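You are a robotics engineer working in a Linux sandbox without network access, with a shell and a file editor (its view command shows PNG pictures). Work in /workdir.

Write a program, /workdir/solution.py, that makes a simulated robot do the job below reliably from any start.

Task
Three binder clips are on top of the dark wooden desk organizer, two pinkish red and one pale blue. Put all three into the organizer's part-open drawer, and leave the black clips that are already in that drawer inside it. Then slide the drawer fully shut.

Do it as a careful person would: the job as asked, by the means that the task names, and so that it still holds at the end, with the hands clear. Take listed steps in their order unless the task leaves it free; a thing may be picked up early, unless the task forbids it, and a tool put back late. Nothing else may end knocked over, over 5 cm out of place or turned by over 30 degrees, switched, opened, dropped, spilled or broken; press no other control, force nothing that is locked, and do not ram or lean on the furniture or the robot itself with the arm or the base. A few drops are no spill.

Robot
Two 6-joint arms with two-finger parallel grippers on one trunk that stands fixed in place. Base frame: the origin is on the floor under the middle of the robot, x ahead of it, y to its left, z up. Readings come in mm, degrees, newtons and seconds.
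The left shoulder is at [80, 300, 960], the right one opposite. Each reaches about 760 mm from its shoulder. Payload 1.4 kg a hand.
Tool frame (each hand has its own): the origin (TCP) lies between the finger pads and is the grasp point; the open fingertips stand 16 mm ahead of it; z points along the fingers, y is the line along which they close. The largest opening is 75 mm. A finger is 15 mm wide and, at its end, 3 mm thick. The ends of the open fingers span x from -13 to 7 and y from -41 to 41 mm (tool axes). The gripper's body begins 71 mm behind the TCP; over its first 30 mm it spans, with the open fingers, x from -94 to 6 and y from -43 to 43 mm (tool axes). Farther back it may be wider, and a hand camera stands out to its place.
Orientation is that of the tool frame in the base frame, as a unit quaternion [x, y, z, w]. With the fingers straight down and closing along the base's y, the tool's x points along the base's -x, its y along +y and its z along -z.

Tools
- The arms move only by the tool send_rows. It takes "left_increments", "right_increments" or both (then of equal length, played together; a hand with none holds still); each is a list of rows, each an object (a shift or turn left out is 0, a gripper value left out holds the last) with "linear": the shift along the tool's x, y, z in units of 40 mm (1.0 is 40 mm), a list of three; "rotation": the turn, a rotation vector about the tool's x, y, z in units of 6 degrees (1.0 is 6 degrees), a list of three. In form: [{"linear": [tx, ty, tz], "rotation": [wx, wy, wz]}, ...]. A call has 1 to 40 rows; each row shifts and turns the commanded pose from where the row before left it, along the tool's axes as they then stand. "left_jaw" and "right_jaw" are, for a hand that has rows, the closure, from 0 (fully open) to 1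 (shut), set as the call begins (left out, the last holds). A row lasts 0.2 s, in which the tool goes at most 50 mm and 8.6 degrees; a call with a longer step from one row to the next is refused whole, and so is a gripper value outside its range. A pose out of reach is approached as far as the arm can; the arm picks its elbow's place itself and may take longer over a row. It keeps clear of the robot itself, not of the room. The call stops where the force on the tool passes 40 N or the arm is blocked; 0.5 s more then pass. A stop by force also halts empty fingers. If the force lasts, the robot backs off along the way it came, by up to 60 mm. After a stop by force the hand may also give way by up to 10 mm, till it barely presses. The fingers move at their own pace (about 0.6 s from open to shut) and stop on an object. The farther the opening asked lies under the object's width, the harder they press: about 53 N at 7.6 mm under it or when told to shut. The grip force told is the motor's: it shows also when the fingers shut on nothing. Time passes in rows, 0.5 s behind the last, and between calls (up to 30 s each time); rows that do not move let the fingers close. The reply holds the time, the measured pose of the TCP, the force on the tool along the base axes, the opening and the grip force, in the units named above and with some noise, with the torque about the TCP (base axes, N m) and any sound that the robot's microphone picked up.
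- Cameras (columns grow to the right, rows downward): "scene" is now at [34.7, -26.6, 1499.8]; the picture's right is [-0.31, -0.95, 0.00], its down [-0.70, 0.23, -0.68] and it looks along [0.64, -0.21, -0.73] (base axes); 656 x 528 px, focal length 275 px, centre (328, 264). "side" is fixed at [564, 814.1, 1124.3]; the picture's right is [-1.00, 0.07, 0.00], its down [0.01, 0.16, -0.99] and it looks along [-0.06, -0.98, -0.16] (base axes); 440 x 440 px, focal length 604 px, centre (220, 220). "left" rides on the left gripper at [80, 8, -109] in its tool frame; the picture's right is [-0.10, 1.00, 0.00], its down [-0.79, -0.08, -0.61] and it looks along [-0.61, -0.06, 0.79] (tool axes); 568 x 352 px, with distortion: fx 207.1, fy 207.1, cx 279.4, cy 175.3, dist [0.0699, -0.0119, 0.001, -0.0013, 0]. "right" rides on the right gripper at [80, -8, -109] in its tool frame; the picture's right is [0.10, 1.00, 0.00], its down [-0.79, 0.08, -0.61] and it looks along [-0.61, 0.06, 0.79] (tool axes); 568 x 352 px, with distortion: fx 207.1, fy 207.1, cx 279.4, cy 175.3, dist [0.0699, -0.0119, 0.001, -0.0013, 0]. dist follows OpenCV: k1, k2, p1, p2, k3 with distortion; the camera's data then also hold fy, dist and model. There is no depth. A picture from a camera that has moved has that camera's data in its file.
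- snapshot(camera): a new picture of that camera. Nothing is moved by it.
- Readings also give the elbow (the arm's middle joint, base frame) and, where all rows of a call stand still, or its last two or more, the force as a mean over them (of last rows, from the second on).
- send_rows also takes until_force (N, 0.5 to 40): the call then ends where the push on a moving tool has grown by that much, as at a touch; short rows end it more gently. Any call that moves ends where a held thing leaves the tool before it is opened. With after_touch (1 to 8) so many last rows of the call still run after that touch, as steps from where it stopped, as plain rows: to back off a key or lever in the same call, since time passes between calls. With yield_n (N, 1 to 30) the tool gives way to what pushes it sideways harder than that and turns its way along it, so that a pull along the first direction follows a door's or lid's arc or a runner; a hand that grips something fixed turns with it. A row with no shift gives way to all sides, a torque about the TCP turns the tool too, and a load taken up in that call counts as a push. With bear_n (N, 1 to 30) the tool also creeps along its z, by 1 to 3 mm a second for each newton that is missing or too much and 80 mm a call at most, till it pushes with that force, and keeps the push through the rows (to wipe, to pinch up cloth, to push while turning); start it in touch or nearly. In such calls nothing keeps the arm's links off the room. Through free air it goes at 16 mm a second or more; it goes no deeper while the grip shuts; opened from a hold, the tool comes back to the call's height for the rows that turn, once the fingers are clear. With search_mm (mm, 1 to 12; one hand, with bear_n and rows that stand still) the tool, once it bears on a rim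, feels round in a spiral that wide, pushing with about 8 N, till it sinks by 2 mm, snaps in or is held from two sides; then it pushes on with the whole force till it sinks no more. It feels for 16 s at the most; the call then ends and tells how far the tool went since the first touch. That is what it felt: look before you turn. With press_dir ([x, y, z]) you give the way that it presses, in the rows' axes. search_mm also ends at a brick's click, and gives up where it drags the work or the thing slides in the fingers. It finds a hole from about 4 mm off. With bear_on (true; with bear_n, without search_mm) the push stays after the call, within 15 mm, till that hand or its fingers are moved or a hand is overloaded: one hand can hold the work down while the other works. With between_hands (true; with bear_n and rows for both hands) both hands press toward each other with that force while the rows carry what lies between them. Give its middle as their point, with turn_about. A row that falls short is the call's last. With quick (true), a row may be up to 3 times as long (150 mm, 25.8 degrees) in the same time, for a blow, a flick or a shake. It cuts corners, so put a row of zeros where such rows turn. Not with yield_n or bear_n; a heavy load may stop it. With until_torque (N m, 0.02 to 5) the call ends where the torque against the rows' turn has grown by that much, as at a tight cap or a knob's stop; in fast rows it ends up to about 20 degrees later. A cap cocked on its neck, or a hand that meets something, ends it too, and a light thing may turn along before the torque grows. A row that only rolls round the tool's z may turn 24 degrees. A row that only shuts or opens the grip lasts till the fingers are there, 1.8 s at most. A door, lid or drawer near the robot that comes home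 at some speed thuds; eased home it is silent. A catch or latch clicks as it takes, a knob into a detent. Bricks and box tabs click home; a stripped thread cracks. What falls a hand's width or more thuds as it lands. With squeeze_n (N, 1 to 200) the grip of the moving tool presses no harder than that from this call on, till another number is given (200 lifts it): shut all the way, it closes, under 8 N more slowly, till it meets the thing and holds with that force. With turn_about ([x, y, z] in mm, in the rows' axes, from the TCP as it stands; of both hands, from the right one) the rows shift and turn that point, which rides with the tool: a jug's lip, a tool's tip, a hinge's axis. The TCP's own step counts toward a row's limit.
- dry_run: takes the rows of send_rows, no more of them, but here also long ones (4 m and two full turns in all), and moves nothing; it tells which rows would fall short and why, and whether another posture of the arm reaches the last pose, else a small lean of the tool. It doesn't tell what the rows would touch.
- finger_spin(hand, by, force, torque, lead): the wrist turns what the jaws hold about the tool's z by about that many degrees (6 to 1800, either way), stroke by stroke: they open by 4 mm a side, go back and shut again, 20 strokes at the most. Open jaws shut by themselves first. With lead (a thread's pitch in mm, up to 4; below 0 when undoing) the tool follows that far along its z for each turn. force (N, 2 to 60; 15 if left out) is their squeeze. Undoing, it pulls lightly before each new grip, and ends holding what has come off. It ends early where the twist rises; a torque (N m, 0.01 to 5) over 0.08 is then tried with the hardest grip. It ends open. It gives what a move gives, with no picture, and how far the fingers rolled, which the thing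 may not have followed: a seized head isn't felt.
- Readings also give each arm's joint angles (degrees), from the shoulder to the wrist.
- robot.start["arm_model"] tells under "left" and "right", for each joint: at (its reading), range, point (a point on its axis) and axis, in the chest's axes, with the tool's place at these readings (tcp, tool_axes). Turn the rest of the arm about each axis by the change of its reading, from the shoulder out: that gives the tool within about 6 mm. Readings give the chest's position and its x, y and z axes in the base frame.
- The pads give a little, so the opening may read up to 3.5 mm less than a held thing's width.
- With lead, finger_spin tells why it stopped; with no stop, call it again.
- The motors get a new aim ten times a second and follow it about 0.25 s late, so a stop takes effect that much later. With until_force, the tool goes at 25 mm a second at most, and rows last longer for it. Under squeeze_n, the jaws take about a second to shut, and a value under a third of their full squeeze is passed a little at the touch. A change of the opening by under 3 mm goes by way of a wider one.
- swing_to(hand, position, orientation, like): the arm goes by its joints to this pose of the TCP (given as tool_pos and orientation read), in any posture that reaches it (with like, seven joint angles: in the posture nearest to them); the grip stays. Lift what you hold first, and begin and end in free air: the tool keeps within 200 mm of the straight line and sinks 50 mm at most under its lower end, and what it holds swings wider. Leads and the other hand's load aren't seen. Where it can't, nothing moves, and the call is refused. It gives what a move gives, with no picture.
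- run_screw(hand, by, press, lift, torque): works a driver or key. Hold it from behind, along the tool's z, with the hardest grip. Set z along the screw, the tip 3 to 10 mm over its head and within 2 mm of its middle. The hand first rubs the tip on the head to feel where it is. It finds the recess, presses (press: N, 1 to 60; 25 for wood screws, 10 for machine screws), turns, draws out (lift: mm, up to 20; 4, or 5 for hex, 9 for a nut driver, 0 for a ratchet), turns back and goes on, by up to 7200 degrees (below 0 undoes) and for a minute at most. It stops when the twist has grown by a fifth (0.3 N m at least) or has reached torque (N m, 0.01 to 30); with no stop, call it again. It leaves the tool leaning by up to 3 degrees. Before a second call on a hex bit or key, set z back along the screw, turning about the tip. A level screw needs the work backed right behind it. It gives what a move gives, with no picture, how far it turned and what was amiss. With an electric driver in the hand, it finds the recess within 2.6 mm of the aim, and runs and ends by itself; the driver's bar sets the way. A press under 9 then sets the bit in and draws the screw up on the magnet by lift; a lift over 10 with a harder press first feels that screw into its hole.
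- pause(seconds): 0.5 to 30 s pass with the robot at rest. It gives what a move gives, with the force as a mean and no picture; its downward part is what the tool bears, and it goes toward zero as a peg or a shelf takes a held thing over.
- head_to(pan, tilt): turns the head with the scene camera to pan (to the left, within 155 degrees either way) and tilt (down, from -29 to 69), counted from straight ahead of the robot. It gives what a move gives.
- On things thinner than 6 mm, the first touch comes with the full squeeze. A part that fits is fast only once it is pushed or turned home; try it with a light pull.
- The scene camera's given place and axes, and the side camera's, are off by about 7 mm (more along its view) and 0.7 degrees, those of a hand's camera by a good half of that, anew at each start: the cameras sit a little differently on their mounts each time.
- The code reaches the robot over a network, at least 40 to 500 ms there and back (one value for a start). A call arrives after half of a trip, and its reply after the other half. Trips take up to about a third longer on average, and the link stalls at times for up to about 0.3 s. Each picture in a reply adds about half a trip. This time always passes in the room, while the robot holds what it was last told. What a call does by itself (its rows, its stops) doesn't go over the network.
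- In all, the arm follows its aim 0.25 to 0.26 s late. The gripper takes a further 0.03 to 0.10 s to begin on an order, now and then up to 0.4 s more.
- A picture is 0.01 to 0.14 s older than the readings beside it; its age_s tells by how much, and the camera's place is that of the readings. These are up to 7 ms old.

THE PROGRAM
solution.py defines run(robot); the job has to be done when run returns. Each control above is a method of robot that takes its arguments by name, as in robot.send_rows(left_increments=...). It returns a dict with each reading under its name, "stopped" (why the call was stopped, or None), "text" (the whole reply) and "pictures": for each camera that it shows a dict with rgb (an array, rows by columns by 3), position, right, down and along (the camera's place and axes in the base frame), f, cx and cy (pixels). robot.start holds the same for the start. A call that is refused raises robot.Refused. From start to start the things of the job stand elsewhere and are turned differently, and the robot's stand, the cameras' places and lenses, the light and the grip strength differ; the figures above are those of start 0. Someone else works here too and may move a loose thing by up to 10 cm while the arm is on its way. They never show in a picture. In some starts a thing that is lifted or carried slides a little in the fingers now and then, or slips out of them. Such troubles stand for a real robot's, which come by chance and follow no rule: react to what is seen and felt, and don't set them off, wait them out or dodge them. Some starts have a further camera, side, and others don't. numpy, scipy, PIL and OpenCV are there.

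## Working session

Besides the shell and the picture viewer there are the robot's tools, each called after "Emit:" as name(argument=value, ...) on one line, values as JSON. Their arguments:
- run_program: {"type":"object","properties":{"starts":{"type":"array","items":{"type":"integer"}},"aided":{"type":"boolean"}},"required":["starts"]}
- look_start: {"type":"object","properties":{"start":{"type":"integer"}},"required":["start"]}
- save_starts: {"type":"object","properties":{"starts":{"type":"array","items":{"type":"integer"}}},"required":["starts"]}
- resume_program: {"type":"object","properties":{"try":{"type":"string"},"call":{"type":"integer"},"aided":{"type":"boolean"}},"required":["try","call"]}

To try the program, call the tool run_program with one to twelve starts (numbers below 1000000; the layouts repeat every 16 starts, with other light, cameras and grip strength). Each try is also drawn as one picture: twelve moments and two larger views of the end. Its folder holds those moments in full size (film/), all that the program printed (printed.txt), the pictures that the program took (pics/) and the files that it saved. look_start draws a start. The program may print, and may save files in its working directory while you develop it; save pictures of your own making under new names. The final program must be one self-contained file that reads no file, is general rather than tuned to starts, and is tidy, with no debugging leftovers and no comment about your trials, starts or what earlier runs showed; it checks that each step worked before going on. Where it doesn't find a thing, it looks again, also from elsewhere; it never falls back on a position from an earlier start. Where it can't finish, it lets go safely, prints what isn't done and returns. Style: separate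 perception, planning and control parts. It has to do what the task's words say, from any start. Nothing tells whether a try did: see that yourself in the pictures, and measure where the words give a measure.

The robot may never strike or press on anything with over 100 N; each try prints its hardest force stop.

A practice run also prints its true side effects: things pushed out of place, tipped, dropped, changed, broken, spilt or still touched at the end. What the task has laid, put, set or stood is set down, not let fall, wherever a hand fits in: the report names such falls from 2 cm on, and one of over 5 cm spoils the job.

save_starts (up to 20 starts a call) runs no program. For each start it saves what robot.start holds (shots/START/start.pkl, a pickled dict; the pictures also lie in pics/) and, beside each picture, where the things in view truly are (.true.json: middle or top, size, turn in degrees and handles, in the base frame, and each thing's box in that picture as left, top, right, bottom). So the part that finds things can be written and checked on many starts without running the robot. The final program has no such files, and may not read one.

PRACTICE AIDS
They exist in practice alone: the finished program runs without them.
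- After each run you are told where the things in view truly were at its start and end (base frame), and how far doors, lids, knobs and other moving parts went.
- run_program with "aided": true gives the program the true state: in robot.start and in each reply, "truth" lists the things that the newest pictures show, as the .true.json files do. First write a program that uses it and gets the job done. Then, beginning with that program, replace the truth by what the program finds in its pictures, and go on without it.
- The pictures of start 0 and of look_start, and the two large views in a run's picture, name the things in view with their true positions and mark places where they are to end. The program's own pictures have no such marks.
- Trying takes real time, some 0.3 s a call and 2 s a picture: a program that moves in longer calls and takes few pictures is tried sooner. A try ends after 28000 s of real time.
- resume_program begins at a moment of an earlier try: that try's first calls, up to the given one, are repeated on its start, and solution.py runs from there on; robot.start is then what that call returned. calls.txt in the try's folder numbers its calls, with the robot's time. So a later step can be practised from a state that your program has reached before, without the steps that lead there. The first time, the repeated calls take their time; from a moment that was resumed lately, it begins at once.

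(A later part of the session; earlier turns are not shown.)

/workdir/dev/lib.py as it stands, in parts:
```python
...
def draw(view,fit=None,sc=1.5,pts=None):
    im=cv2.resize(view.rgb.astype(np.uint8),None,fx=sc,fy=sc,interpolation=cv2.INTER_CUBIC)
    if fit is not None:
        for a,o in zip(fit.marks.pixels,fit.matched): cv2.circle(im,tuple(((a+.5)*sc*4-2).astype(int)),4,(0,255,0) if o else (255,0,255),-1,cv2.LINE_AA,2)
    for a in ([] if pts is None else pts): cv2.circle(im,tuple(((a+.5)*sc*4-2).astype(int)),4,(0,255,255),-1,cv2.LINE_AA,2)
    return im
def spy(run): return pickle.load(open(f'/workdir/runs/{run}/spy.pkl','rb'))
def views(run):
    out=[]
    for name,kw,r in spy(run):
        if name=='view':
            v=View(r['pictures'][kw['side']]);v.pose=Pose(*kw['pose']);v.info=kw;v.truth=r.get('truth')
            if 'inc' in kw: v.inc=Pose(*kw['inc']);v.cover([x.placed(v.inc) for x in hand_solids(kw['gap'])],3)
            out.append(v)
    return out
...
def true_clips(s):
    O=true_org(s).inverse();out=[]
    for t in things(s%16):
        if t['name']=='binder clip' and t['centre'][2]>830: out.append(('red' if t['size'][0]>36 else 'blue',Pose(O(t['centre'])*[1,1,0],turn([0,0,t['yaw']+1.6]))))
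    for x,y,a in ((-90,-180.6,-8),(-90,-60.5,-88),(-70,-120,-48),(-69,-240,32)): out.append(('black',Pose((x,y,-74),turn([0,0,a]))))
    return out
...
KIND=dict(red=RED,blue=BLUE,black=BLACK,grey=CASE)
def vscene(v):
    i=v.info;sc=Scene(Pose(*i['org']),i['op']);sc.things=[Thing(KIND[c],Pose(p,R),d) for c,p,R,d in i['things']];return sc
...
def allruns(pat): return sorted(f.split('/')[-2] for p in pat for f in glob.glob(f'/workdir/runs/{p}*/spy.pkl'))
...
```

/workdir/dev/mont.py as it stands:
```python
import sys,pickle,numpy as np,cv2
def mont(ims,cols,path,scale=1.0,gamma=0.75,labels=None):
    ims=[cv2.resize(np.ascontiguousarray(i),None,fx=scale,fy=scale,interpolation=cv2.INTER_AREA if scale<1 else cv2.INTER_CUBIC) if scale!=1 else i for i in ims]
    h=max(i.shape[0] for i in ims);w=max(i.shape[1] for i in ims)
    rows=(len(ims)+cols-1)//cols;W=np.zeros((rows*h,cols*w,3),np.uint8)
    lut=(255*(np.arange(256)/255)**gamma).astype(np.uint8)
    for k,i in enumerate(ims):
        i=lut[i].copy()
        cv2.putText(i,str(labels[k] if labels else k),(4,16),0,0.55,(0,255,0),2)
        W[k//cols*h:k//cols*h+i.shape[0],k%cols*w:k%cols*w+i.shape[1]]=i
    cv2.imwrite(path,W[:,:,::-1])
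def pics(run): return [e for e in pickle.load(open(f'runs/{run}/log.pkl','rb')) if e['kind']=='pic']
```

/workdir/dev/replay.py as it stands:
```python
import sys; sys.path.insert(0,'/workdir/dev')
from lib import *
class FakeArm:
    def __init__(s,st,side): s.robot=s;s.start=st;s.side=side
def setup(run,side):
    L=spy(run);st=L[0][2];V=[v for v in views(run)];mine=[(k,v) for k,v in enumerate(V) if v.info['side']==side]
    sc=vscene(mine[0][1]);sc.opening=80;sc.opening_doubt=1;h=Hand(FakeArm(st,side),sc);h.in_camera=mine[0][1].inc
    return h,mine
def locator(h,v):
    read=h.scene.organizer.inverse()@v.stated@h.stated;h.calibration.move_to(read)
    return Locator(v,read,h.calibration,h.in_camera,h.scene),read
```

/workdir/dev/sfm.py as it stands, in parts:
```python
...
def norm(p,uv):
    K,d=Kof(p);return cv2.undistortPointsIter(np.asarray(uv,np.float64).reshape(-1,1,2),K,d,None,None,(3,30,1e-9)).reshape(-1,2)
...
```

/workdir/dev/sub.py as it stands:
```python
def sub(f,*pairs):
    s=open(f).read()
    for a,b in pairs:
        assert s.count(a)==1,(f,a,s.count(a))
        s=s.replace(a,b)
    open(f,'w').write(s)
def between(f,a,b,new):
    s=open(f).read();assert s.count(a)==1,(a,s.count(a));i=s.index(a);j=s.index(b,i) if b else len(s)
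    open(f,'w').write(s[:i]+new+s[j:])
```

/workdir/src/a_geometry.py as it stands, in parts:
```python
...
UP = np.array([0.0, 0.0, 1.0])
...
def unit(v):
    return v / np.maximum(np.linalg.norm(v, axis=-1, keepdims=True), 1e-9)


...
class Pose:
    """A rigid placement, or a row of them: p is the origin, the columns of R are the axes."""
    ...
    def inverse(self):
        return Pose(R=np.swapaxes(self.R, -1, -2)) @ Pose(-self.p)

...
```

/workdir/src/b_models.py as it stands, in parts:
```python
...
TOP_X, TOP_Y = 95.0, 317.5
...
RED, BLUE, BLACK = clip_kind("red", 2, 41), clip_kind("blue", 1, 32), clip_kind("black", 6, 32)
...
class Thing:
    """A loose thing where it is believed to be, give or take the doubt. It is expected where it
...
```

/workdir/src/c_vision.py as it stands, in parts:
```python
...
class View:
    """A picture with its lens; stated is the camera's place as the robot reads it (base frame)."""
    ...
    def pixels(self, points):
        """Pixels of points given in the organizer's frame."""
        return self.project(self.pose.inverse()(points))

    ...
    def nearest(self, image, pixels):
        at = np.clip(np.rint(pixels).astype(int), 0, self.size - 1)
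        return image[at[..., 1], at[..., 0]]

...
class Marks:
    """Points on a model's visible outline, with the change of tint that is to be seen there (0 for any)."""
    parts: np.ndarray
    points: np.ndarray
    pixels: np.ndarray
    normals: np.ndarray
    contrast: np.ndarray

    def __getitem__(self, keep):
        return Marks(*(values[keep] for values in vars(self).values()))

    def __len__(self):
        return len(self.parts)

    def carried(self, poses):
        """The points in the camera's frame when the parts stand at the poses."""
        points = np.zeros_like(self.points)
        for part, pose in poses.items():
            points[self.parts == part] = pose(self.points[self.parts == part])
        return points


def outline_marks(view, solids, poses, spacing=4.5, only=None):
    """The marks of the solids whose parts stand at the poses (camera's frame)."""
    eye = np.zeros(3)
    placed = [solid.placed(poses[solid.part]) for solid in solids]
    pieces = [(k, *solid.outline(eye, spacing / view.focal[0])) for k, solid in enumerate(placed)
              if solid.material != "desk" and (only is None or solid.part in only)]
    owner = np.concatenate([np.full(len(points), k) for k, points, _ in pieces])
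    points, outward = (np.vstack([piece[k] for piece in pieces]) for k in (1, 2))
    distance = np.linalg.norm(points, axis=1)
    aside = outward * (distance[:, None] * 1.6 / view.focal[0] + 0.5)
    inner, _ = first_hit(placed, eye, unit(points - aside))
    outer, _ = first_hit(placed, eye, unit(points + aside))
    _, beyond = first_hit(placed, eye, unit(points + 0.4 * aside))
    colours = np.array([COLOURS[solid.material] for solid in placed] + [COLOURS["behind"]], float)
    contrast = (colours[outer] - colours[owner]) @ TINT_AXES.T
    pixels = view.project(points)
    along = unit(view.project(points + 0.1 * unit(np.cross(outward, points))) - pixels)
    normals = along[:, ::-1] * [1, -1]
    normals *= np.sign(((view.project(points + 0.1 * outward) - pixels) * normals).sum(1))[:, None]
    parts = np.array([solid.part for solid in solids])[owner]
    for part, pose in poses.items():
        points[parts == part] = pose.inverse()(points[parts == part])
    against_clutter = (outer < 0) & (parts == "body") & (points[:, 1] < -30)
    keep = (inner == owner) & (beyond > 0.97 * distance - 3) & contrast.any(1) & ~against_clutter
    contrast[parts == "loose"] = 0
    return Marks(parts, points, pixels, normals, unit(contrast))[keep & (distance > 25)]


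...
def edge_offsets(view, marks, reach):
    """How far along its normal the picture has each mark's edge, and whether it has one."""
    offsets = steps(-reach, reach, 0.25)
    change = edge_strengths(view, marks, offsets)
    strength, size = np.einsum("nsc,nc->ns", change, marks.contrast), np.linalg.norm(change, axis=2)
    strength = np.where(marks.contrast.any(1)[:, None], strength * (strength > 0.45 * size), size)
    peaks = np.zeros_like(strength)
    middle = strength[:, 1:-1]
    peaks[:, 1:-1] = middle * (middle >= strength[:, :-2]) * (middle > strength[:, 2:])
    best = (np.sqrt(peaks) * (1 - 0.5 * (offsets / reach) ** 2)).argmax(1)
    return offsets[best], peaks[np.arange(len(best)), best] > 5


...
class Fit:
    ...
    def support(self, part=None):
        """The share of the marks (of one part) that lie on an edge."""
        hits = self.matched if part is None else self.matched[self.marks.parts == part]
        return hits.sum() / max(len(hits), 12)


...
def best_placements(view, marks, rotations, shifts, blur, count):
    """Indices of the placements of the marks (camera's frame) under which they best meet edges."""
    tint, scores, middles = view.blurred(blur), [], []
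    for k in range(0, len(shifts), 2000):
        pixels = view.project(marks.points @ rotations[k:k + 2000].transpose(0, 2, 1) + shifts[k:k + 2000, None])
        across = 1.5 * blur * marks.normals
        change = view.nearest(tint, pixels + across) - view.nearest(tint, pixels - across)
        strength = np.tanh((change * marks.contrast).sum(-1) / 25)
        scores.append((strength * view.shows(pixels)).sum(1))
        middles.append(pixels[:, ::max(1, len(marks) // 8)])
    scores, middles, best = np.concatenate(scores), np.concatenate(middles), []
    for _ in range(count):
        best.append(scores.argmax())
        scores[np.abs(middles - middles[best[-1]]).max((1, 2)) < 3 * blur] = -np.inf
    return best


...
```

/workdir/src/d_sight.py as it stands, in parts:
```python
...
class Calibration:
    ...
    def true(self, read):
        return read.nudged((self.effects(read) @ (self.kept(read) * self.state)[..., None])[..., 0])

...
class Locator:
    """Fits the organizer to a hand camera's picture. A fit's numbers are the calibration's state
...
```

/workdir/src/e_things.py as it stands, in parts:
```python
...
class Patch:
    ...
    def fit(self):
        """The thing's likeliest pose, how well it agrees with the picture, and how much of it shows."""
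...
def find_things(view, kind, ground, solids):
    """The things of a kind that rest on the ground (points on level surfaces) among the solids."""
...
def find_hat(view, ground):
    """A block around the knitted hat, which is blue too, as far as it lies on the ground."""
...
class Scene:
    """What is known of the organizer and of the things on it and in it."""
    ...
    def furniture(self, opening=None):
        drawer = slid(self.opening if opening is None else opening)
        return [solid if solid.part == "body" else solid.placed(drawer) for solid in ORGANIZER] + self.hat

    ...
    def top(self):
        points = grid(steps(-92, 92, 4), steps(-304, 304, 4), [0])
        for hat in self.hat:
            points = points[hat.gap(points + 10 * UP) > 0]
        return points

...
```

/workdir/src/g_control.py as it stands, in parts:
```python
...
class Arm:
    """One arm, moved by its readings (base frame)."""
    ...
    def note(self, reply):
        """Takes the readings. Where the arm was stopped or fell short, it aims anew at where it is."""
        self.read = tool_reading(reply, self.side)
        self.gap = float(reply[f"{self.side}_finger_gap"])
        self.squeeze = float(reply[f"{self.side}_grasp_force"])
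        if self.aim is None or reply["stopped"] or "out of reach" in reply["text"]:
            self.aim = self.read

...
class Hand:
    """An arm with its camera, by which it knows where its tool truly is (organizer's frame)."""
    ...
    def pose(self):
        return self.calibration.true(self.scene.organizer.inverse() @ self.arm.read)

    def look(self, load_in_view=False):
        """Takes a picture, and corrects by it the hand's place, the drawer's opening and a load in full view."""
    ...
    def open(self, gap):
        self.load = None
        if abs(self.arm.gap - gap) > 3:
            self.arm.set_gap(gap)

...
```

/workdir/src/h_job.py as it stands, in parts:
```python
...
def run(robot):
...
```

View /workdir/v/a.png

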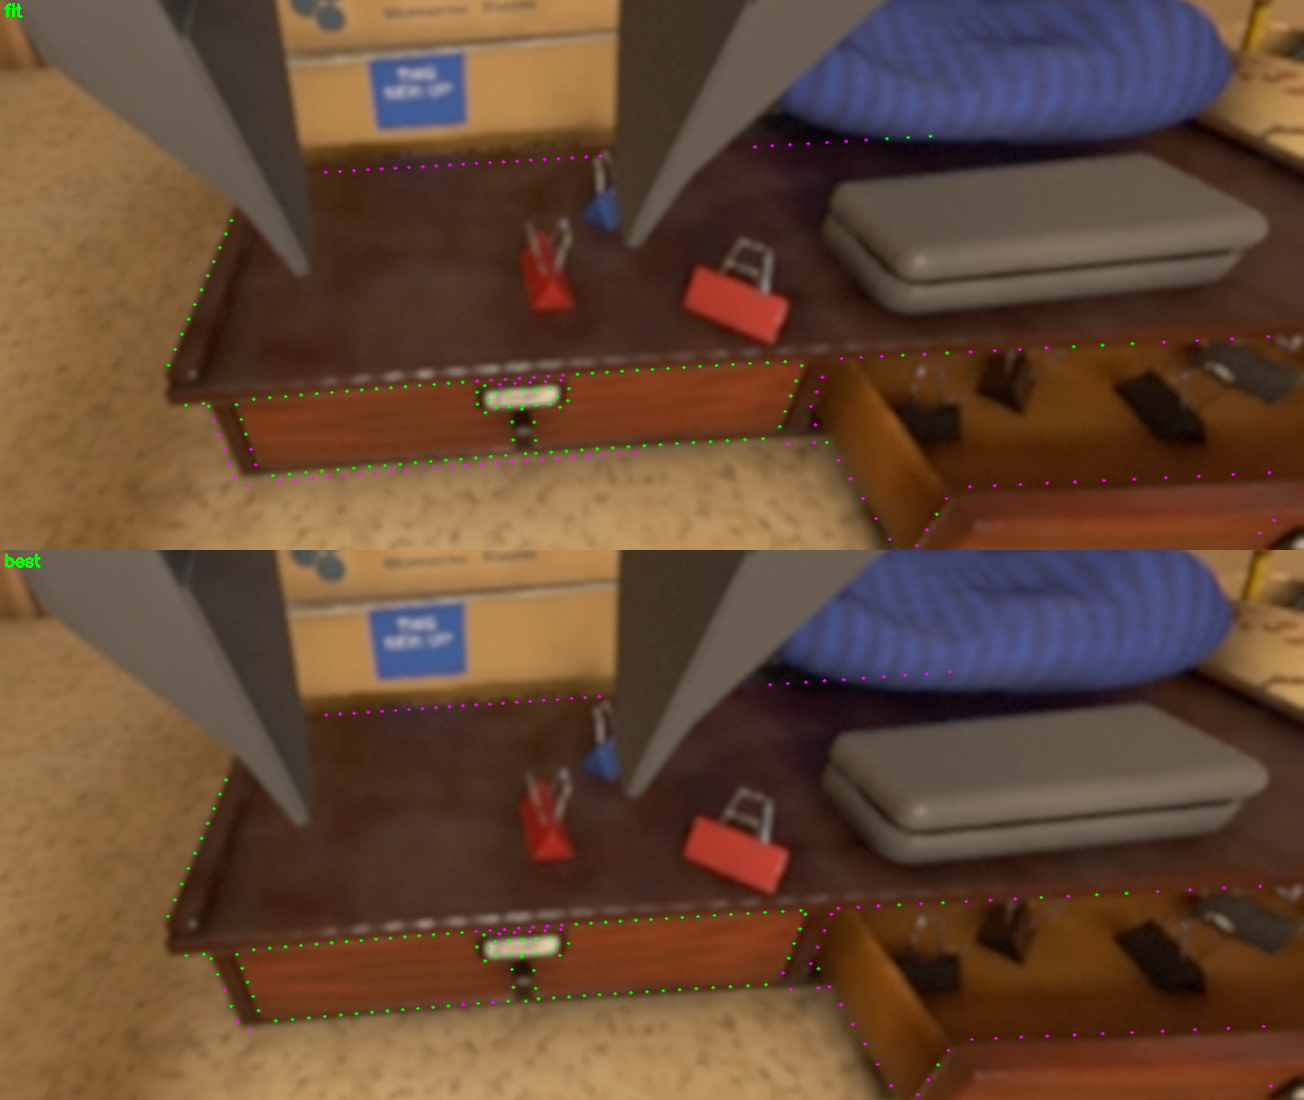

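```bash
cd /workdir; cat > /tmp/c.py <<'E'
import sys; sys.path.insert(0,'/workdir/dev')
from lib import *
V=views('018_start240')
for k,c,r in ((13,420,(225,300)),(21,400,(270,320)),(17,420,(250,330))):
    im=V[k].rgb[::-1,::-1];c=568-c
    print(k)
    for y in range(*r,2):
        p=im[y,c-2:c+3].mean(0);l=np.log(p+3);print('  ',y,p.round(),'cool %.2f warm %.2f'%(l[2]-l[1],l[0]-l[1]))
ims=[cv2.resize(np.clip((V[k].rgb[::-1,::-1][190:352,:400]/255)**0.6*255,0,255).astype(np.uint8),None,fx=2,fy=2,interpolation=cv2.INTER_CUBIC) for k in (13,15,17,21,8,3)]
mont(ims,2,'/workdir/v/a.png')
E
python3 /tmp/c.py | head -110; grep -h '^V' runs/01[678]_*/trace.txt | wc -l; for f in runs/01[5678]_*/trace.txt; do python3 - $f <<'E'
import sys,re,numpy as np
seen=set()
for l in open(sys.argv[1]):
    m=re.match(r'V(\d+) (\w+) .* corr \[(.*?)\]',l)
    if m:
        c=np.array(m[3].split(),float)
        if m[2] in seen and (np.linalg.norm(c)>10 or abs(c[2])>6.5): print(sys.argv[1][5:17],l.strip()[:120])
        seen.add(m[2])
E
done
```

```text
13
   225 [166. 112.  55.] cool -0.68 warm 0.39
   227 [167. 111.  55.] cool -0.68 warm 0.40
   229 [167. 112.  55.] cool -0.67 warm 0.39
   231 [166. 111.  54.] cool -0.69 warm 0.39
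   233 [164. 109.  54.] cool -0.68 warm 0.40
   235 [163. 108.  52.] cool -0.70 warm 0.40
   237 [163. 108.  52.] cool -0.71 warm 0.40
   239 [163. 108.  52.] cool -0.70 warm 0.40
   241 [163. 108.  53.] cool -0.69 warm 0.40
   243 [165. 110.  53.] cool -0.71 warm 0.39
   245 [165. 110.  52.] cool -0.71 warm 0.39
   247 [166. 111.  53.] cool -0.71 warm 0.39
   249 [165. 111.  54.] cool -0.70 warm 0.39
   251 [165. 111.  53.] cool -0.71 warm 0.39
   253 [165. 111.  53.] cool -0.70 warm 0.39
   255 [166. 111.  54.] cool -0.70 warm 0.39
   257 [167. 111.  53.] cool -0.71 warm 0.39
   259 [166. 111.  53.] cool -0.71 warm 0.39
   261 [166. 111.  53.] cool -0.71 warm 0.39
   263 [166. 111.  53.] cool -0.72 warm 0.39
   265 [166. 112.  53.] cool -0.71 warm 0.39
   267 [166. 112.  53.] cool -0.71 warm 0.38
   269 [169. 114.  54.] cool -0.71 warm 0.38
   271 [168. 113.  54.] cool -0.71 warm 0.39
   273 [168. 113.  54.] cool -0.71 warm 0.39
   275 [168. 112.  54.] cool -0.71 warm 0.39
   277 [167. 113.  53.] cool -0.72 warm 0.39
   279 [166. 111.  53.] cool -0.71 warm 0.39
   281 [166. 112.  54.] cool -0.71 warm 0.38
   283 [164. 111.  54.] cool -0.70 warm 0.38
   285 [159. 108.  52.] cool -0.71 warm 0.38
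   287 [151. 102.  49.] cool -0.69 warm 0.39
   289 [123.  79.  36.] cool -0.75 warm 0.43
   291 [97. 59. 23.] cool -0.86 warm 0.48
   293 [88. 53. 19.] cool -0.91 warm 0.49
   295 [80. 49. 17.] cool -0.94 warm 0.47
   297 [71. 42. 17.] cool -0.82 warm 0.49
   299 [58. 32. 14.] cool -0.75 warm 0.54
21
   270 [127.  78.  33.] cool -0.81 warm 0.47
   272 [124.  76.  31.] cool -0.85 warm 0.47
   274 [123.  76.  31.] cool -0.85 warm 0.47
   276 [123.  75.  31.] cool -0.83 warm 0.48
   278 [123.  75.  31.] cool -0.84 warm 0.48
   280 [124.  76.  31.] cool -0.84 warm 0.47
   282 [123.  75.  31.] cool -0.84 warm 0.47
   284 [122.  75.  31.] cool -0.85 warm 0.47
   286 [122.  75.  31.] cool -0.83 warm 0.48
   288 [124.  76.  32.] cool -0.83 warm 0.47
   290 [124.  77.  32.] cool -0.82 warm 0.47
   292 [126.  78.  33.] cool -0.82 warm 0.46
   294 [126.  79.  34.] cool -0.80 warm 0.45
   296 [125.  78.  33.] cool -0.81 warm 0.46
   298 [124.  77.  34.] cool -0.78 warm 0.46
   300 [123.  77.  33.] cool -0.80 warm 0.45
   302 [124.  79.  34.] cool -0.78 warm 0.44
   304 [121.  77.  33.] cool -0.79 warm 0.45
   306 [116.  73.  31.] cool -0.79 warm 0.45
   308 [105.  66.  30.] cool -0.74 warm 0.45
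   310 [69. 39. 15.] cool -0.87 warm 0.54
   312 [55. 29. 13.] cool -0.73 warm 0.59
   314 [55. 30. 15.] cool -0.62 warm 0.57
   316 [55. 31. 17.] cool -0.51 warm 0.54
   318 [56. 32. 19.] cool -0.47 warm 0.53
17
   250 [180. 123.  60.] cool -0.70 warm 0.38
   252 [180. 122.  60.] cool -0.69 warm 0.38
   254 [180. 121.  59.] cool -0.69 warm 0.38
   256 [180. 122.  60.] cool -0.69 warm 0.38
   258 [180. 122.  59.] cool -0.69 warm 0.38
   260 [180. 122.  59.] cool -0.70 warm 0.38
   262 [181. 123.  59.] cool -0.71 warm 0.38
   264 [180. 122.  59.] cool -0.70 warm 0.38
   266 [180. 122.  59.] cool -0.70 warm 0.38
   268 [180. 121.  58.] cool -0.71 warm 0.39
   270 [180. 122.  58.] cool -0.71 warm 0.38
   272 [180. 122.  58.] cool -0.71 warm 0.39
   274 [180. 122.  59.] cool -0.71 warm 0.38
   276 [180. 121.  58.] cool -0.71 warm 0.39
   278 [180. 121.  59.] cool -0.70 warm 0.39
   280 [180. 121.  58.] cool -0.71 warm 0.39
   282 [179. 122.  58.] cool -0.71 warm 0.38
   284 [180. 122.  58.] cool -0.72 warm 0.38
   286 [181. 122.  58.] cool -0.72 warm 0.38
   288 [181. 122.  59.] cool -0.70 warm 0.39
   290 [180. 122.  58.] cool -0.71 warm 0.38
   292 [180. 123.  59.] cool -0.70 warm 0.38
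   294 [180. 122.  59.] cool -0.71 warm 0.38
   296 [182. 124.  60.] cool -0.70 warm 0.37
   298 [182. 124.  60.] cool -0.70 warm 0.37
   300 [183. 124.  60.] cool -0.70 warm 0.38
   302 [181. 124.  59.] cool -0.71 warm 0.37
   304 [180. 123.  58.] cool -0.72 warm 0.38
   306 [180. 123.  58.] cool -0.72 warm 0.37
   308 [181. 124.  59.] cool -0.72 warm 0.37
   310 [181. 123.  59.] cool -0.71 warm 0.38
   312 [177. 120.  58.] cool -0.70 warm 0.38
   314 [173. 117.  57.] cool -0.70 warm 0.38
   316 [166. 112.  54.] cool -0.69 warm 0.39
   318 [147.  97.  46.] cool -0.72 warm 0.41
   320 [121.  76.  32.] cool -0.82 warm 0.44
   322 [105.  65.  26.] cool -0.84 warm 0.46
   324 [96. 58. 22.] cool -0.88 warm 0.49
   326 [91. 54. 21.] cool -0.88 warm 0.50
   328 [87. 52. 20.] cool -0.87 warm 0.49
1022
015_start130 V28 right [-204.4 -184.8  -57.9] h1 t60 sup 0.81/184 op 81.3 corr [ 9.9  3.4 -5.6]
015_start135 V3 right [-83.4 223.   73.3] h22 t62 sup 0.86/90 op 80.4 corr [ 5.  -4.2 -8.8]
015_start142 V3 right [-68.1  40.7  73. ] h9 t63 sup 0.80/70 op 80.0 corr [-2.   0.  -7.2]
016_start201 V3 right [-42.3  31.6  91.8] h26 t47 sup 0.66/125 op 80.2 corr [ 0.8  2.1 -6.9]
016_start205 V3 right [-69.9 124.5  84.4] h37 t53 sup 0.88/101 op 80.4 corr [ 2.  -0.1 -9.2]
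016_start208 V8 right [-72.6  31.2  85. ] h52 t47 sup 0.80/123 op 80.8 corr [ 2.7 -3.2 -7.1]
016_start209 V3 right [-84.7 124.   67.8] h-3 t55 sup 0.82/154 op 79.9 corr [-2.7 -0.3 -7.5]
016_start212 V1 right [-174.6 -176.    78.7] h59 t15 sup 0.67/209 op 79.6 corr [-1.3 -0.3  6.7]
016_start212 V3 right [-87.6  90.2  74.1] h31 t57 sup 0.69/160 op 79.8 corr [ 1.9 -5.1 -7.3]
017_start210 V22 right [-70.6  44.   85.1] h26 t48 sup 0.83/144 op 81.3 corr [-1.1  1.1 -7.1]
017_start211 V3 right [-35.7  38.9  82.4] h14 t53 sup 0.70/66 op 81.0 corr [-6.4  0.4 -9.4]
017_start211 V13 left [ 18.5 211.6  75.3] h-41 t54 sup 0.74/58 op 81.5 corr [-3.9  2.5 -9. ]
017_start215 V3 right [-87.2 227.   75.8] h24 t60 sup 0.88/86 op 80.2 corr [ 1.9 -3.4 -9.4]
017_start220 V5 left [-135.1  -88.2   39.5] h-13 t44 sup 0.80/250 op 81.2 corr [ 8.9  2.6 -5.6] load [ 0.3 -0.2  1. ]
018_start230 V18 right [-67.8  20.2  73.3] h25 t47 sup 0.88/150 op 81.9 corr [  2.9  -6.3 -10.6]
018_start231 V3 right [-47.6  83.3  83.1] h39 t45 sup 0.83/135 op 80.8 corr [ 4.8 -4.5 -6.8]
018_start232 V3 right [-46.2 177.9  72.2] h33 t62 sup 0.51/88 op 80.5 corr [-2.7 -4.4 -8.2]
018_start233 V3 right [-43.5  35.   97. ] h27 t48 sup 0.74/121 op 80.3 corr [-1.2  4.3 -6.7]
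018_start234 V13 right [-66.   30.4  83.4] h19 t42 sup 0.71/170 op 81.5 corr [ 2.6  0.  -9.3]
018_start239 V3 right [-77.7  29.2  79.1] h8 t50 sup 0.65/133 op 81.6 corr [-2.4 -1.8 -7.1]
018_start240 V3 right [-47.9 124.5  76. ] h10 t65 sup 0.81/78 op 80.5 corr [ 2.3 -3.9 -7.5]
018_start240 V13 left [ 5.1 92.1 66.8] h-38 t55 sup 0.59/61 op 81.1 corr [ -6.1   6.3 -12. ]
018_start243 V3 right [-29.3 108.6  75.2] h24 t60 sup 0.76/80 op 80.8 corr [-0.8  5.2 -6.6]
```

View /workdir/v/a.png

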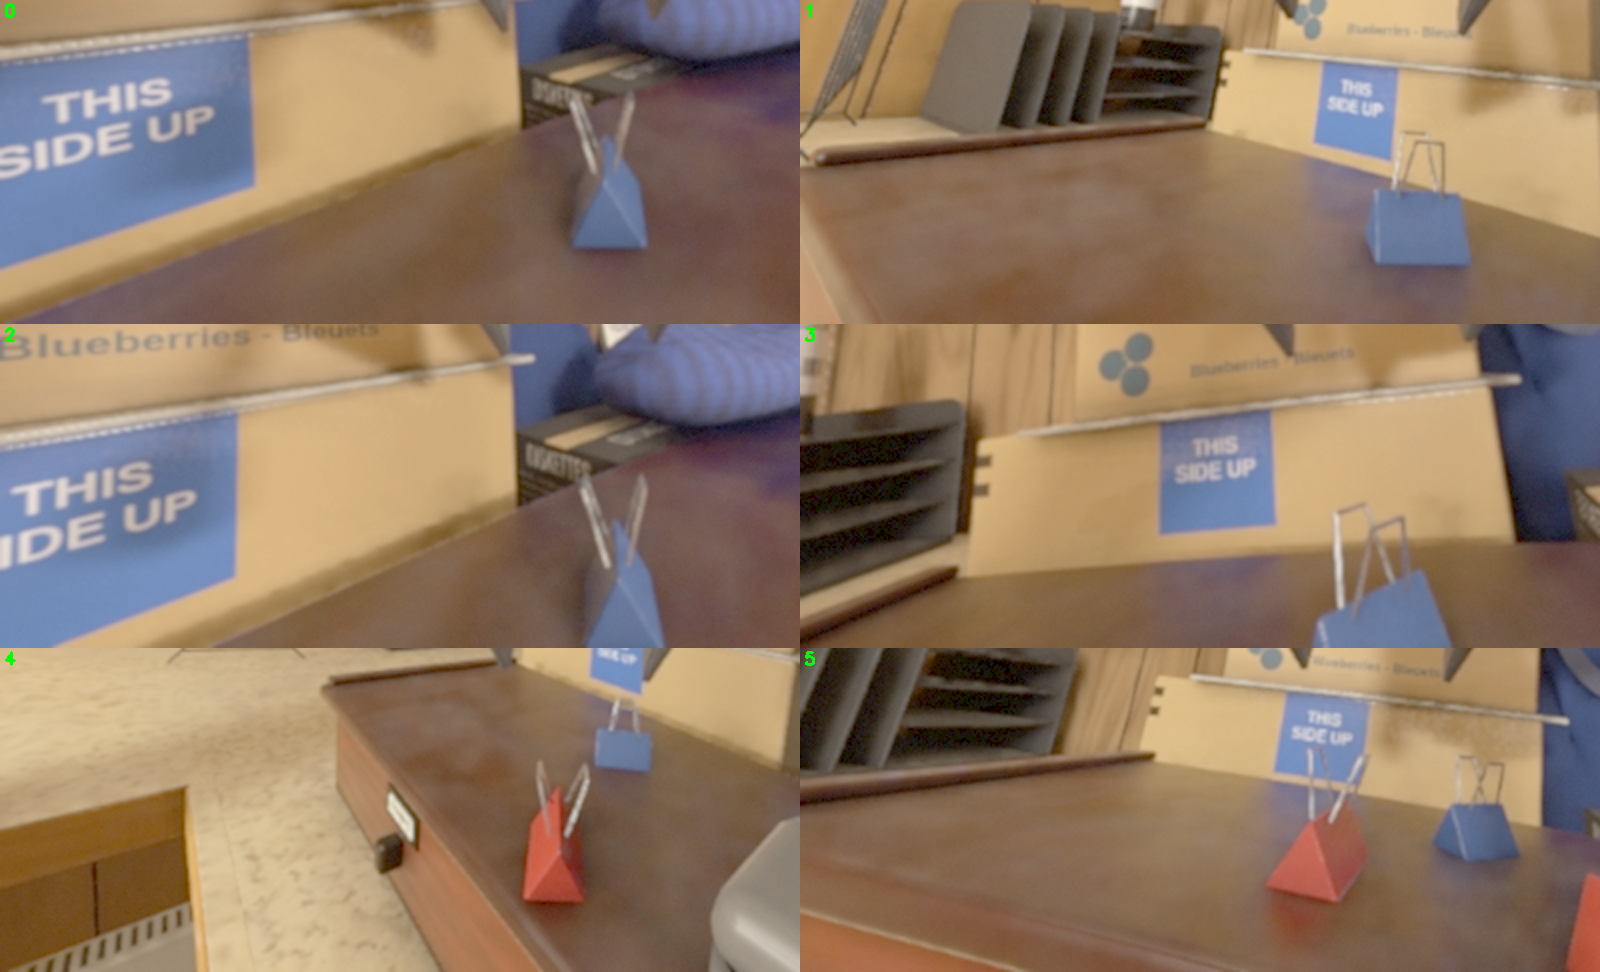

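```bash
cd /workdir; cat dev/locev.py; ls runs/*/spy.pkl | wc -l; ls -d runs/*/ | cut -c6-8 | uniq -c; cat src/b_models.py; du -sh runs
```

```text
import sys,re; sys.path.insert(0,'/workdir/dev')
from lib import *
from multiprocessing import Pool
# replays all looks; errors of the held clip (first and second look) and support
_fit=Locator.fit;LAST={}
def _f(s,*a,**k): LAST['fit']=_fit(s,*a,**k);return LAST['fit']
Locator.fit=_f
class Fake:
    def __init__(s,st): s.start=st;s.reply=None
    def snapshot(s,camera): return s.reply
def one(run):
    L=spy(run);fk=Fake(L[0][2]);E=[];last=L[0][2];O=run_org(run).inverse();out=[];prev=None
    for e in L:
        if e[0]=='send_rows' and isinstance(e[2],dict): last=e[2]
        if e[0]=='view': E.append((last,*e[1:]))
    i=E[0][1];sc=Scene(Pose(*i['org']),i['op']);H={h:Hand(Arm(fk,h),sc) for h in ('left','right')}
    hv=[View(r['pictures']['scene']) for nm,kw,r in L if nm=='snapshot' and kw['camera']=='scene'][0];hv.pose=sc.organizer.inverse()@hv.stated;sc.hat=find_hat(hv,sc.top())
    for k,(last,i,r) in enumerate(E[:32]):
        if i['op']<60: break
        h=H[i['side']];fk.reply=r;h.arm.note(last);sc.things=[Thing(KIND[c],Pose(p,R),d) for c,p,R,d in i['things']]
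        second=bool(i['load']) and prev is not None
        h.load=None if not i['load'] else prev if second else Thing(KIND[i['load'][0]],Pose(*i['load'][1:]));prev=h.load
        try: h.look()
        except Trouble as e: print(run,k,e);continue
        e=np.zeros(3)
        if h.load:
            b=(h.pose@h.load.pose)((0,0,18));e=min([b-O(t['centre']) for t in r['truth'] if t['name']=='binder clip'],key=np.linalg.norm)
        out.append((run[9:],k,i['side'][0],0 if not h.load else 1+second,LAST['fit'].support(),e,h.pose.p,sc.opening))
    return out
def report(R):
    for st in (1,2):
      for side in 'lr':
        E=np.array([r[5] for r in R if r[3]==st and r[2]==side and r[6][0]<-100]);S=np.array([r[4] for r in R if r[3]==st and r[2]==side and r[6][0]<-100])
        print(st,side,len(E),'mean',E.mean(0),'rms',np.sqrt((E**2).mean(0)),'max',np.abs(E).max(0),'sup %.2f min %.2f'%(S.mean(),S.min()))
    print('worst',' '.join('%s:%d%s'%(r[0],r[1],r[5].round().astype(int)) for r in sorted(R,key=lambda r:-np.linalg.norm(r[5]))[:10]))
    print('low support',' '.join('%s:%d=%.2f'%(r[0],r[1],r[4]) for r in sorted(R,key=lambda r:r[4])[:8]),'op sd %.2f'%np.std([r[7] for r in R]))
if __name__=='__main__':
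    R=sum(Pool(2).map(one,allruns(sys.argv[2:]),1),[]);pickle.dump(R,open('/tmp/loc_%s.pkl'%sys.argv[1],'wb'));report(R)
91
      1 002
      1 003
      1 004
      1 005
      1 006
      1 007
      3 008
      8 009
      1 010
      4 011
      6 012
     12 013
     12 014
      8 015
     12 016
     12 017
     12 018


# ======================================================================================
# Models: the shapes of the organizer, the clips, the hand and the arm
# ======================================================================================

COLOURS = {"dark": (55, 33, 28), "front": (105, 38, 18), "inner": (70, 36, 9), "desk": (170, 125, 70),
           "black": (22, 16, 10), "label": (220, 190, 140), "behind": (160, 110, 55), "grey": (75, 65, 58),
           "pale": (135, 85, 50)}

TOP_X, TOP_Y = 95.0, 317.5
DESK_Z = -90.0
FRONT_X, FRONT_Z = -89.5, (-79.5, -13.0)
DRAWER_Y, DRAWER_HALF = -150.0, 128.5
DRAWER_X = (-69.0, 70.0)
FLOOR_Z, WALL_Z = -74.0, -29.0
DRAWER_TRAVEL = 110.0


def drawer_front(y, part):
    return [Solid.box((FRONT_X, FRONT_X + 13.5), (y - 141, y + 141), FRONT_Z, "front", 3.5, part),
            Solid.box((FRONT_X - 0.8, FRONT_X + 1), (y - 23, y + 23), (-39.5, -21.5), "black", 0, part),
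            Solid.box((FRONT_X - 1.1, FRONT_X), (y - 17.2, y + 17.2), (-36, -26), "label", 0, part),
            Solid.box((-102.3, FRONT_X + 3), (y - 5.3, y + 5.3), (-59.5, -42), "black", 2.5, part)]


def organizer_solids():
    """The organizer on its desk; the parts "drawer" and "face" (its front) are given as they lie when it is shut."""
    left, right = DRAWER_Y + DRAWER_HALF, DRAWER_Y - DRAWER_HALF
    length, low = (FRONT_X + 13, DRAWER_X[1] + 6), FLOOR_Z - 5
    return [Solid.box((-TOP_X, TOP_X), (-TOP_Y, TOP_Y), (-12.5, 0), "dark", 3.9),
            Solid.box((-91.5, 91.5), (TOP_Y - 12, TOP_Y), (-2, 6.3), "dark", 3.5),
            Solid.box((-91.5, 91.5), (-TOP_Y, 12 - TOP_Y), (-2, 6.3), "dark", 3.5),
            Solid.box((-85, 85), (-6, 305), (DESK_Z, -9), "dark"),
            Solid.box((-85, 85), (-305, -294), (DESK_Z, -9), "dark"),
            Solid.box((-85, 85), (-305, 0), (DESK_Z, -81), "dark"),
            Solid.box((75, 85), (-305, 0), (DESK_Z, -9), "inner"),
            *drawer_front(-DRAWER_Y, "body"),
            *drawer_front(DRAWER_Y, "face"),
            Solid.box(length, (left, left + 6), (low, WALL_Z), "inner", 0, "drawer"),
            Solid.box(length, (right - 6, right), (low, WALL_Z), "inner", 0, "drawer"),
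            Solid.box((length[0], DRAWER_X[0]), (right, left), (low, WALL_Z), "inner", 0, "face"),
            Solid.box(length, (right, left), (low, FLOOR_Z), "inner", 0, "drawer"),
            Solid.box((DRAWER_X[1], DRAWER_X[1] + 6), (right, left), (low, WALL_Z), "pale", 0, "drawer"),
            Solid.box((-165, 400), (-330, 900), (DESK_Z - 30, DESK_Z), "desk")]


ORGANIZER = organizer_solids()
# What stands behind the organizer and at its right end is left alone.
OUT_OF_BOUNDS = [Solid.box((130, 400), (-700, 700), (DESK_Z, 450), "behind"),
                 Solid.box((-165, 130), (-700, -TOP_Y - 8), (DESK_Z, 50), "behind")]


@dataclass(eq=False)
class Kind:
    """A kind of loose thing. Its frame has the origin under its middle when it stands upright."""
    colour: str
    count: int
    size: tuple
    corners: np.ndarray
    wires: np.ndarray
    rests: list

    def box(self):
        length, width, height = self.size
        return Solid.box((-length / 2, length / 2), (-width / 2, width / 2), (0, height), "grey", 2.0, "loose")

    def hull_points(self):
        return Solid(np.vstack([self.corners, self.wires.reshape(-1, 3)]), "grey").edge_points(8)


def clip_kind(colour, count, length):
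    """A binder clip: a prism with two wire handles, which rests upright, on a side or on an end."""
    corners = [(x, y, z) for x in (-length / 2, length / 2) for y, z in ((-10.75, 0), (10.75, 0), (0, 18.8))]
    handle = np.array([(-0.25 * length, 2.5, 16), (-6, 9.5, 35.5), (6, 9.5, 35.5), (0.25 * length, 2.5, 16)])
    wires = [handle[k:k + 2] * [1, side, 1] for side in (-1, 1) for k in range(3)]
    rests = [Pose(), Pose((0, 7, 10.75), turn((92, 0, 0))), Pose((-7, 0, length / 2), turn((0, 90, 0)))]
    return Kind(colour, count, (length, 21.5, 36), np.array(corners), np.array(wires), rests)


RED, BLUE, BLACK = clip_kind("red", 2, 41), clip_kind("blue", 1, 32), clip_kind("black", 6, 32)
CASE = Kind("grey", 1, (165, 62, 40),
            np.vstack([grid((-82.5 + a, 82.5 - a), (-31 + b, 31 - b), (c, 40 - c))
                       for a, b, c in ((0, 13, 10), (13, 0, 10), (4, 4, 10), (13, 13, 0))]),
            np.zeros((0, 2, 3)), [Pose()])
COLOURED = (RED, BLUE)
ON_TOP = (CASE, *COLOURED)
EVERYTHING = (*ON_TOP, BLACK)


@dataclass(eq=False)
class Thing:
    """A loose thing where it is believed to be, give or take the doubt. It is expected where it
    was put, and anywhere on the top."""
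    kind: Kind
    pose: Pose
    doubt: float = 3.0
    expected: bool = True

    @property
    def middle(self):
        return self.pose((0, 0, 0.3 * self.kind.size[2]))

    @property
    def level(self):
        return self.pose(np.vstack([self.kind.corners, self.kind.wires.reshape(-1, 3)]))[:, 2].min()

    def solid(self):
        return self.kind.box().placed(self.pose)


OPEN_GAP = 75.0
# Sections through a finger in the tool's frame: z, far x, near x, thickness.
FINGER = np.array([(16, -7.0, 5.2, 2.7), (-14, -29, 7.5, 5.9), (-35, -46, 8, 13.2), (-45, -64, 8, 17),
                   (-53, -90, 8, 21), (-68, -90, 8, 25)])
PAD_GIVE = 0.6


def finger_solids(gap, stretches):
    """Both fingers from their tips on, so many stretches between sections."""
    return [Solid([(x, side * (gap / 2 + PAD_GIVE + y), z) for z, far, near, thickness in FINGER[k:k + 2]
                   for x in (far, near) for y in (0, thickness)], "grey", part="hand")
            for side in (-1, 1) for k in range(stretches)]


def hand_solids(gap):
    """The hand in the tool's frame, without its camera."""
    return finger_solids(gap, len(FINGER) - 1) + [
        Solid.box((-94, 8), (-43, 43), (-86, -60), "grey", part="hand"),
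        Solid.box((-94, -15), (-29, 29), (-190, -86), "grey", part="hand")]


def hand_points(gap, camera):
    """Points all over the hand and its camera, whose pose is given, in the tool's frame."""
    fine = finger_solids(gap, 2)
    coarse = hand_solids(gap) + [Solid.box((-135, 0), (-40, 40), (-200, -120), "grey"),
                                 Solid.box((0, 85), (-20, 20), (-150, -122), "grey")]
    points = np.vstack([solid.edge_points(6) for solid in fine] + [solid.edge_points(24) for solid in coarse]
                       + [camera(Solid.box((-15, 15), (-15, 15), (-28, 2), "grey").edge_points(11))])
    return points[np.unique(np.rint(points / 3), axis=0, return_index=True)[1]]


def finger_tips(gap):
    return grid(FINGER[0, 1:3], (-gap / 2 - 2, gap / 2 + 2), FINGER[:1, 0])
3.1G	runs
```

```bash
cd /workdir; cp -r src /tmp/src_ctx7; cat > dev/topev.py <<'E'
import sys,re; sys.path.insert(0,'/workdir/dev')
from lib import *
from multiprocessing import Pool
# replays the looks; errors of untouched clips as seen from over the top
_fit=Locator.fit;LAST={}
def _f(s,*a,**k): LAST['fit']=_fit(s,*a,**k);return LAST['fit']
Locator.fit=_f
class Fake:
    def __init__(s,st): s.start=st;s.reply=None
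    def snapshot(s,camera): return s.reply
def one(run):
    L=spy(run);fk=Fake(L[0][2]);E=[];last=L[0][2];out=[]
    for e in L:
        if e[0]=='send_rows' and isinstance(e[2],dict): last=e[2]
        if e[0]=='view': E.append((last,*e[1:]))
    T=[(c,P) for c,P in true_clips(int(run.split('start')[1])) if c!='black']
    i=E[0][1];sc=Scene(Pose(*i['org']),i['op']);H={h:Hand(Arm(fk,h),sc) for h in ('left','right')}
    hv=[View(r['pictures']['scene']) for nm,kw,r in L if nm=='snapshot' and kw['camera']=='scene'][0];hv.pose=sc.organizer.inverse()@hv.stated;sc.hat=find_hat(hv,sc.top())
    def fresh(i): return [(c,P) for c,P in T if any(c==d and np.linalg.norm(p-P.p)<30 for d,p,R,_ in i['things'])]
    lastk=max(k for k,e in enumerate(E) if fresh(e[1]))
    for k,(last,i,r) in enumerate(E[:min(lastk+1,26)]):
        h=H[i['side']];fk.reply=r;h.arm.note(last);sc.things=[Thing(KIND[c],Pose(p,R),d) for c,p,R,d in i['things']]
        h.load=None if not i['load'] else Thing(KIND[i['load'][0]],Pose(*i['load'][1:]));h.in_camera=Pose(*i['inc'])
        try: v=h.look()
        except Trouble as e: print(run,k,e);continue
        P=h.pose
        if h.load or P.p[0]<-110 or P.p[1]<-20 or P.p[2]>100: continue
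        for c,C in fresh(i):
            if np.linalg.norm((C.p-P.p)[:2])<45:
                f=[t.pose.p-C.p for t in find_things(v,KIND[c],sc.top(),sc.furniture())]
                if f:
                    e=min(f,key=np.linalg.norm);d=unit((C.p-v.pose.p)*[1,1,0])
                    if np.linalg.norm(e)<40: out.append((run[9:],k,i['side'][0],LAST['fit'].support(),np.array([e@d,e@np.cross(UP,d)]),P.p))
    return out
def report(R):
    for side in 'lr':
        E=np.array([r[4] for r in R if r[2]==side]);S=np.array([r[3] for r in R if r[2]==side])
        print(side,len(E),'mean',E.mean(0),'rms',np.sqrt((E**2).mean(0)),'p90',np.percentile(np.abs(E),90,0),'max',np.abs(E).max(0),'sup %.2f min %.2f'%(S.mean(),S.min()))
    print('worst',' '.join('%s:%d%s%s'%(r[0],r[1],r[2],r[4].round().astype(int)) for r in sorted(R,key=lambda r:-np.linalg.norm(r[4]))[:24]))
if __name__=='__main__':
    R=sum(Pool(2).map(one,allruns(sys.argv[2:]),1),[]);pickle.dump(R,open('/tmp/top_%s.pkl'%sys.argv[1],'wb'));report(R)
E
export OMP_NUM_THREADS=1 OPENBLAS_NUM_THREADS=1; time python3 dev/topev.py base 016 017 018
```

```text
l 128 mean [-1.67 -0.26] rms [4.22 2.7 ] p90 [7.93 4.99] max [22.55  7.33] sup 0.70 min 0.34
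r 85 mean [-1.18  2.3 ] rms [5.2  3.96] p90 [11.25  5.44] max [18.73 20.83] sup 0.78 min 0.59
worst 212:6r[13 21] 240:17l[-23  -7] 212:5r[19  7] 200:9r[-16   0] 205:9r[-15   4] 201:8l[-15   3] 212:7r[ 7 13] 240:4r[-13   7] 237:9r[-13   6] 238:3r[-13   5] 206:3r[-13   3] 240:13l[-12  -5] 232:4r[-11   5] 222:3r[-11   5] 215:14l[-11   2] 231:25l[-10   6] 205:3r[-11   4] 202:13l[-8 -7] 205:13l[-8  6] 210:11l[-10   0] 218:13l[-8 -6] 213:18l[-9 -1] 202:25l[-9 -2] 223:14l[-9  2]
real	9m5.479s
user	17m37.567s
sys	0m13.155s
```

```bash
cd /workdir; python3 - <<'E'
exec(open('dev/sub.py').read())
sub('src/c_vision.py',
('''    """Points on a model's visible outline, with the change of tint that is to be seen there (0 for any)."""
''','''    """Points on a model's visible outline, with the change of tint that is to be seen there (0 for any).

    The rear ones lie on the back edge of the organizer's top."""
'''),
('''    contrast: np.ndarray

    def __getitem__''','''    contrast: np.ndarray
    rear: np.ndarray

    def __getitem__'''),
('''    return Marks(parts, points, pixels, normals, unit(contrast))[keep & (distance > 25)]
''','''    rear = (parts == "body") & (points[:, 0] > TOP_X - 5)
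    return Marks(parts, points, pixels, normals, unit(contrast), rear)[keep & (distance > 25)]


def shadow_signs(view, marks, pixels):
    """How much darker it still gets inward, with the rear marks at the pixels. An edge there is
    then only the rim of the organizer's shadow on what stands behind it."""
    signs = np.zeros(pixels.shape[:-1])
    near, *deep = (view.nearest(view.tint[..., 0], pixels[:, marks.rear] - inward * marks.normals[marks.rear])
                   for inward in (3, 11, 20))
    signs[:, marks.rear] = 1.5 * np.maximum(near - np.minimum(*deep) - 4, 0)
    return signs
'''),
('''    best = (np.sqrt(peaks) * (1 - 0.5''','''    peaks = np.maximum(peaks - shadow_signs(view, marks, marks.pixels + offsets[:, None, None] * marks.normals).T, 0)
    best = (np.sqrt(peaks) * (1 - 0.5'''),
('''        strength = np.tanh((change * marks.contrast).sum(-1) / 25)
''','''        strength = np.tanh(((change * marks.contrast).sum(-1) - 2 * shadow_signs(view, marks, pixels)) / 25)
'''))
E
grep -n "Marks(" src/*.py; cat > /tmp/d.py <<'E'
import sys; sys.path.insert(0,'/workdir/dev')
from replay import *
ims=[]
for run,side,ks in (('018_start240','left',(2,13,17,20,21)),('018_start240','right',(3,4,15))):
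  h,M=setup(run,side)
  for k,v in M:
    if k>max(ks): break
    h.scene.things=vscene(v).things
    loc,read=locator(h,v);f=loc.fit(80.7,k<3 and not h.located);h.located=True
    p0=h.calibration.true(read)
    if f.support()>.3: h.calibration.state,h.calibration.cov=f.x[:-1],f.cov[:-1,:-1]
    T=h.calibration.true(read);v.pose=T@h.in_camera.inverse()
    print(k,side,'sup %.2f/%d'%(f.support(),len(f.marks)),'corr',T.p-p0.p,[t.pose.p for t in find_things(v,BLUE,h.scene.top(),h.scene.furniture())])
    if k in ks: ims.append(draw(v,f,1.0)[::-1,::-1])
mont(ims,3,'/workdir/v/a.png')
E
python3 /tmp/d.py
```

```text
src/c_vision.py:88:        return Marks(*(values[keep] for values in vars(self).values()))
src/c_vision.py:127:    return Marks(parts, points, pixels, normals, unit(contrast), rear)[keep & (distance > 25)]
2 left sup 0.56/216 corr [13.89  0.06 -3.01] [array([  65.91, -223.1 ,    0.  ])]
13 left sup 0.35/48 corr [-0.52  0.13 -0.72] [array([12.46, 77.57,  0.  ])]
14 left sup 0.49/41 corr [-4.2   1.64 -3.52] [array([  94.61, -114.34,    0.  ])]
17 left sup 0.45/40 corr [ 1.66 -0.19  2.95] [array([ 7.7, 81.4,  0. ])]
18 left sup 0.32/28 corr [ 0.23  0.65 -1.3 ] []
19 left sup 0.60/221 corr [ 0.28 -1.29 -0.33] [array([  71.09, -171.98,    0.  ]), array([  80.31, -307.88,   16.  ])]
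20 left sup 0.60/245 corr [2.23 1.14 0.08] [array([15.19, 81.61,  0.  ]), array([  82.36, -148.22,    0.  ])]
21 left sup 0.43/75 corr [ 4.76 -1.4  -0.96] []
0 right sup 0.77/273 corr [14.86 -2.39  6.5 ] [array([13.69, 82.38,  0.  ]), array([  64.73, -196.22,    0.  ])]
1 right sup 0.48/176 corr [-1.72 -1.36  0.91] [array([  76.77, -246.39,    0.  ]), array([  68.49, -209.28,    0.  ]), array([  76.16, -123.91,    0.  ])]
3 right sup 0.79/78 corr [ 2.18 -3.87 -7.4 ] [array([15.83, 86.29,  0.  ])]
4 right sup 0.81/112 corr [-1.01  0.51 -0.84] [array([16.51, 85.32,  0.  ])]
5 right sup 0.67/217 corr [-3.05  0.82 -0.32] []
6 right sup 0.61/246 corr [0.18 0.42 0.13] []
7 right sup 0.77/224 corr [-0.56 -2.05 -0.53] [array([ 5.11, 76.59,  0.  ])]
8 right sup 0.70/132 corr [ 1.84 -2.15 -1.21] [array([15.38, 82.5 ,  0.  ]), array([ 85.86, -97.94,  16.  ])]
9 right sup 0.78/130 corr [ 0.31 -0.14 -0.16] [array([14.37, 82.21,  0.  ])]
10 right sup 0.76/263 corr [-1.21  1.24  0.42] [array([12.52, 82.53,  0.  ])]
11 right sup 0.77/379 corr [-0.02  0.4  -0.09] []
12 right sup 0.81/234 corr [-0.08 -0.58 -0.6 ] [array([14.68, 84.15,  0.  ]), array([  90.29, -245.81,    0.  ])]
15 right sup 0.74/80 corr [-0.48  1.81  0.61] [array([14.77, 87.69,  0.  ])]
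```

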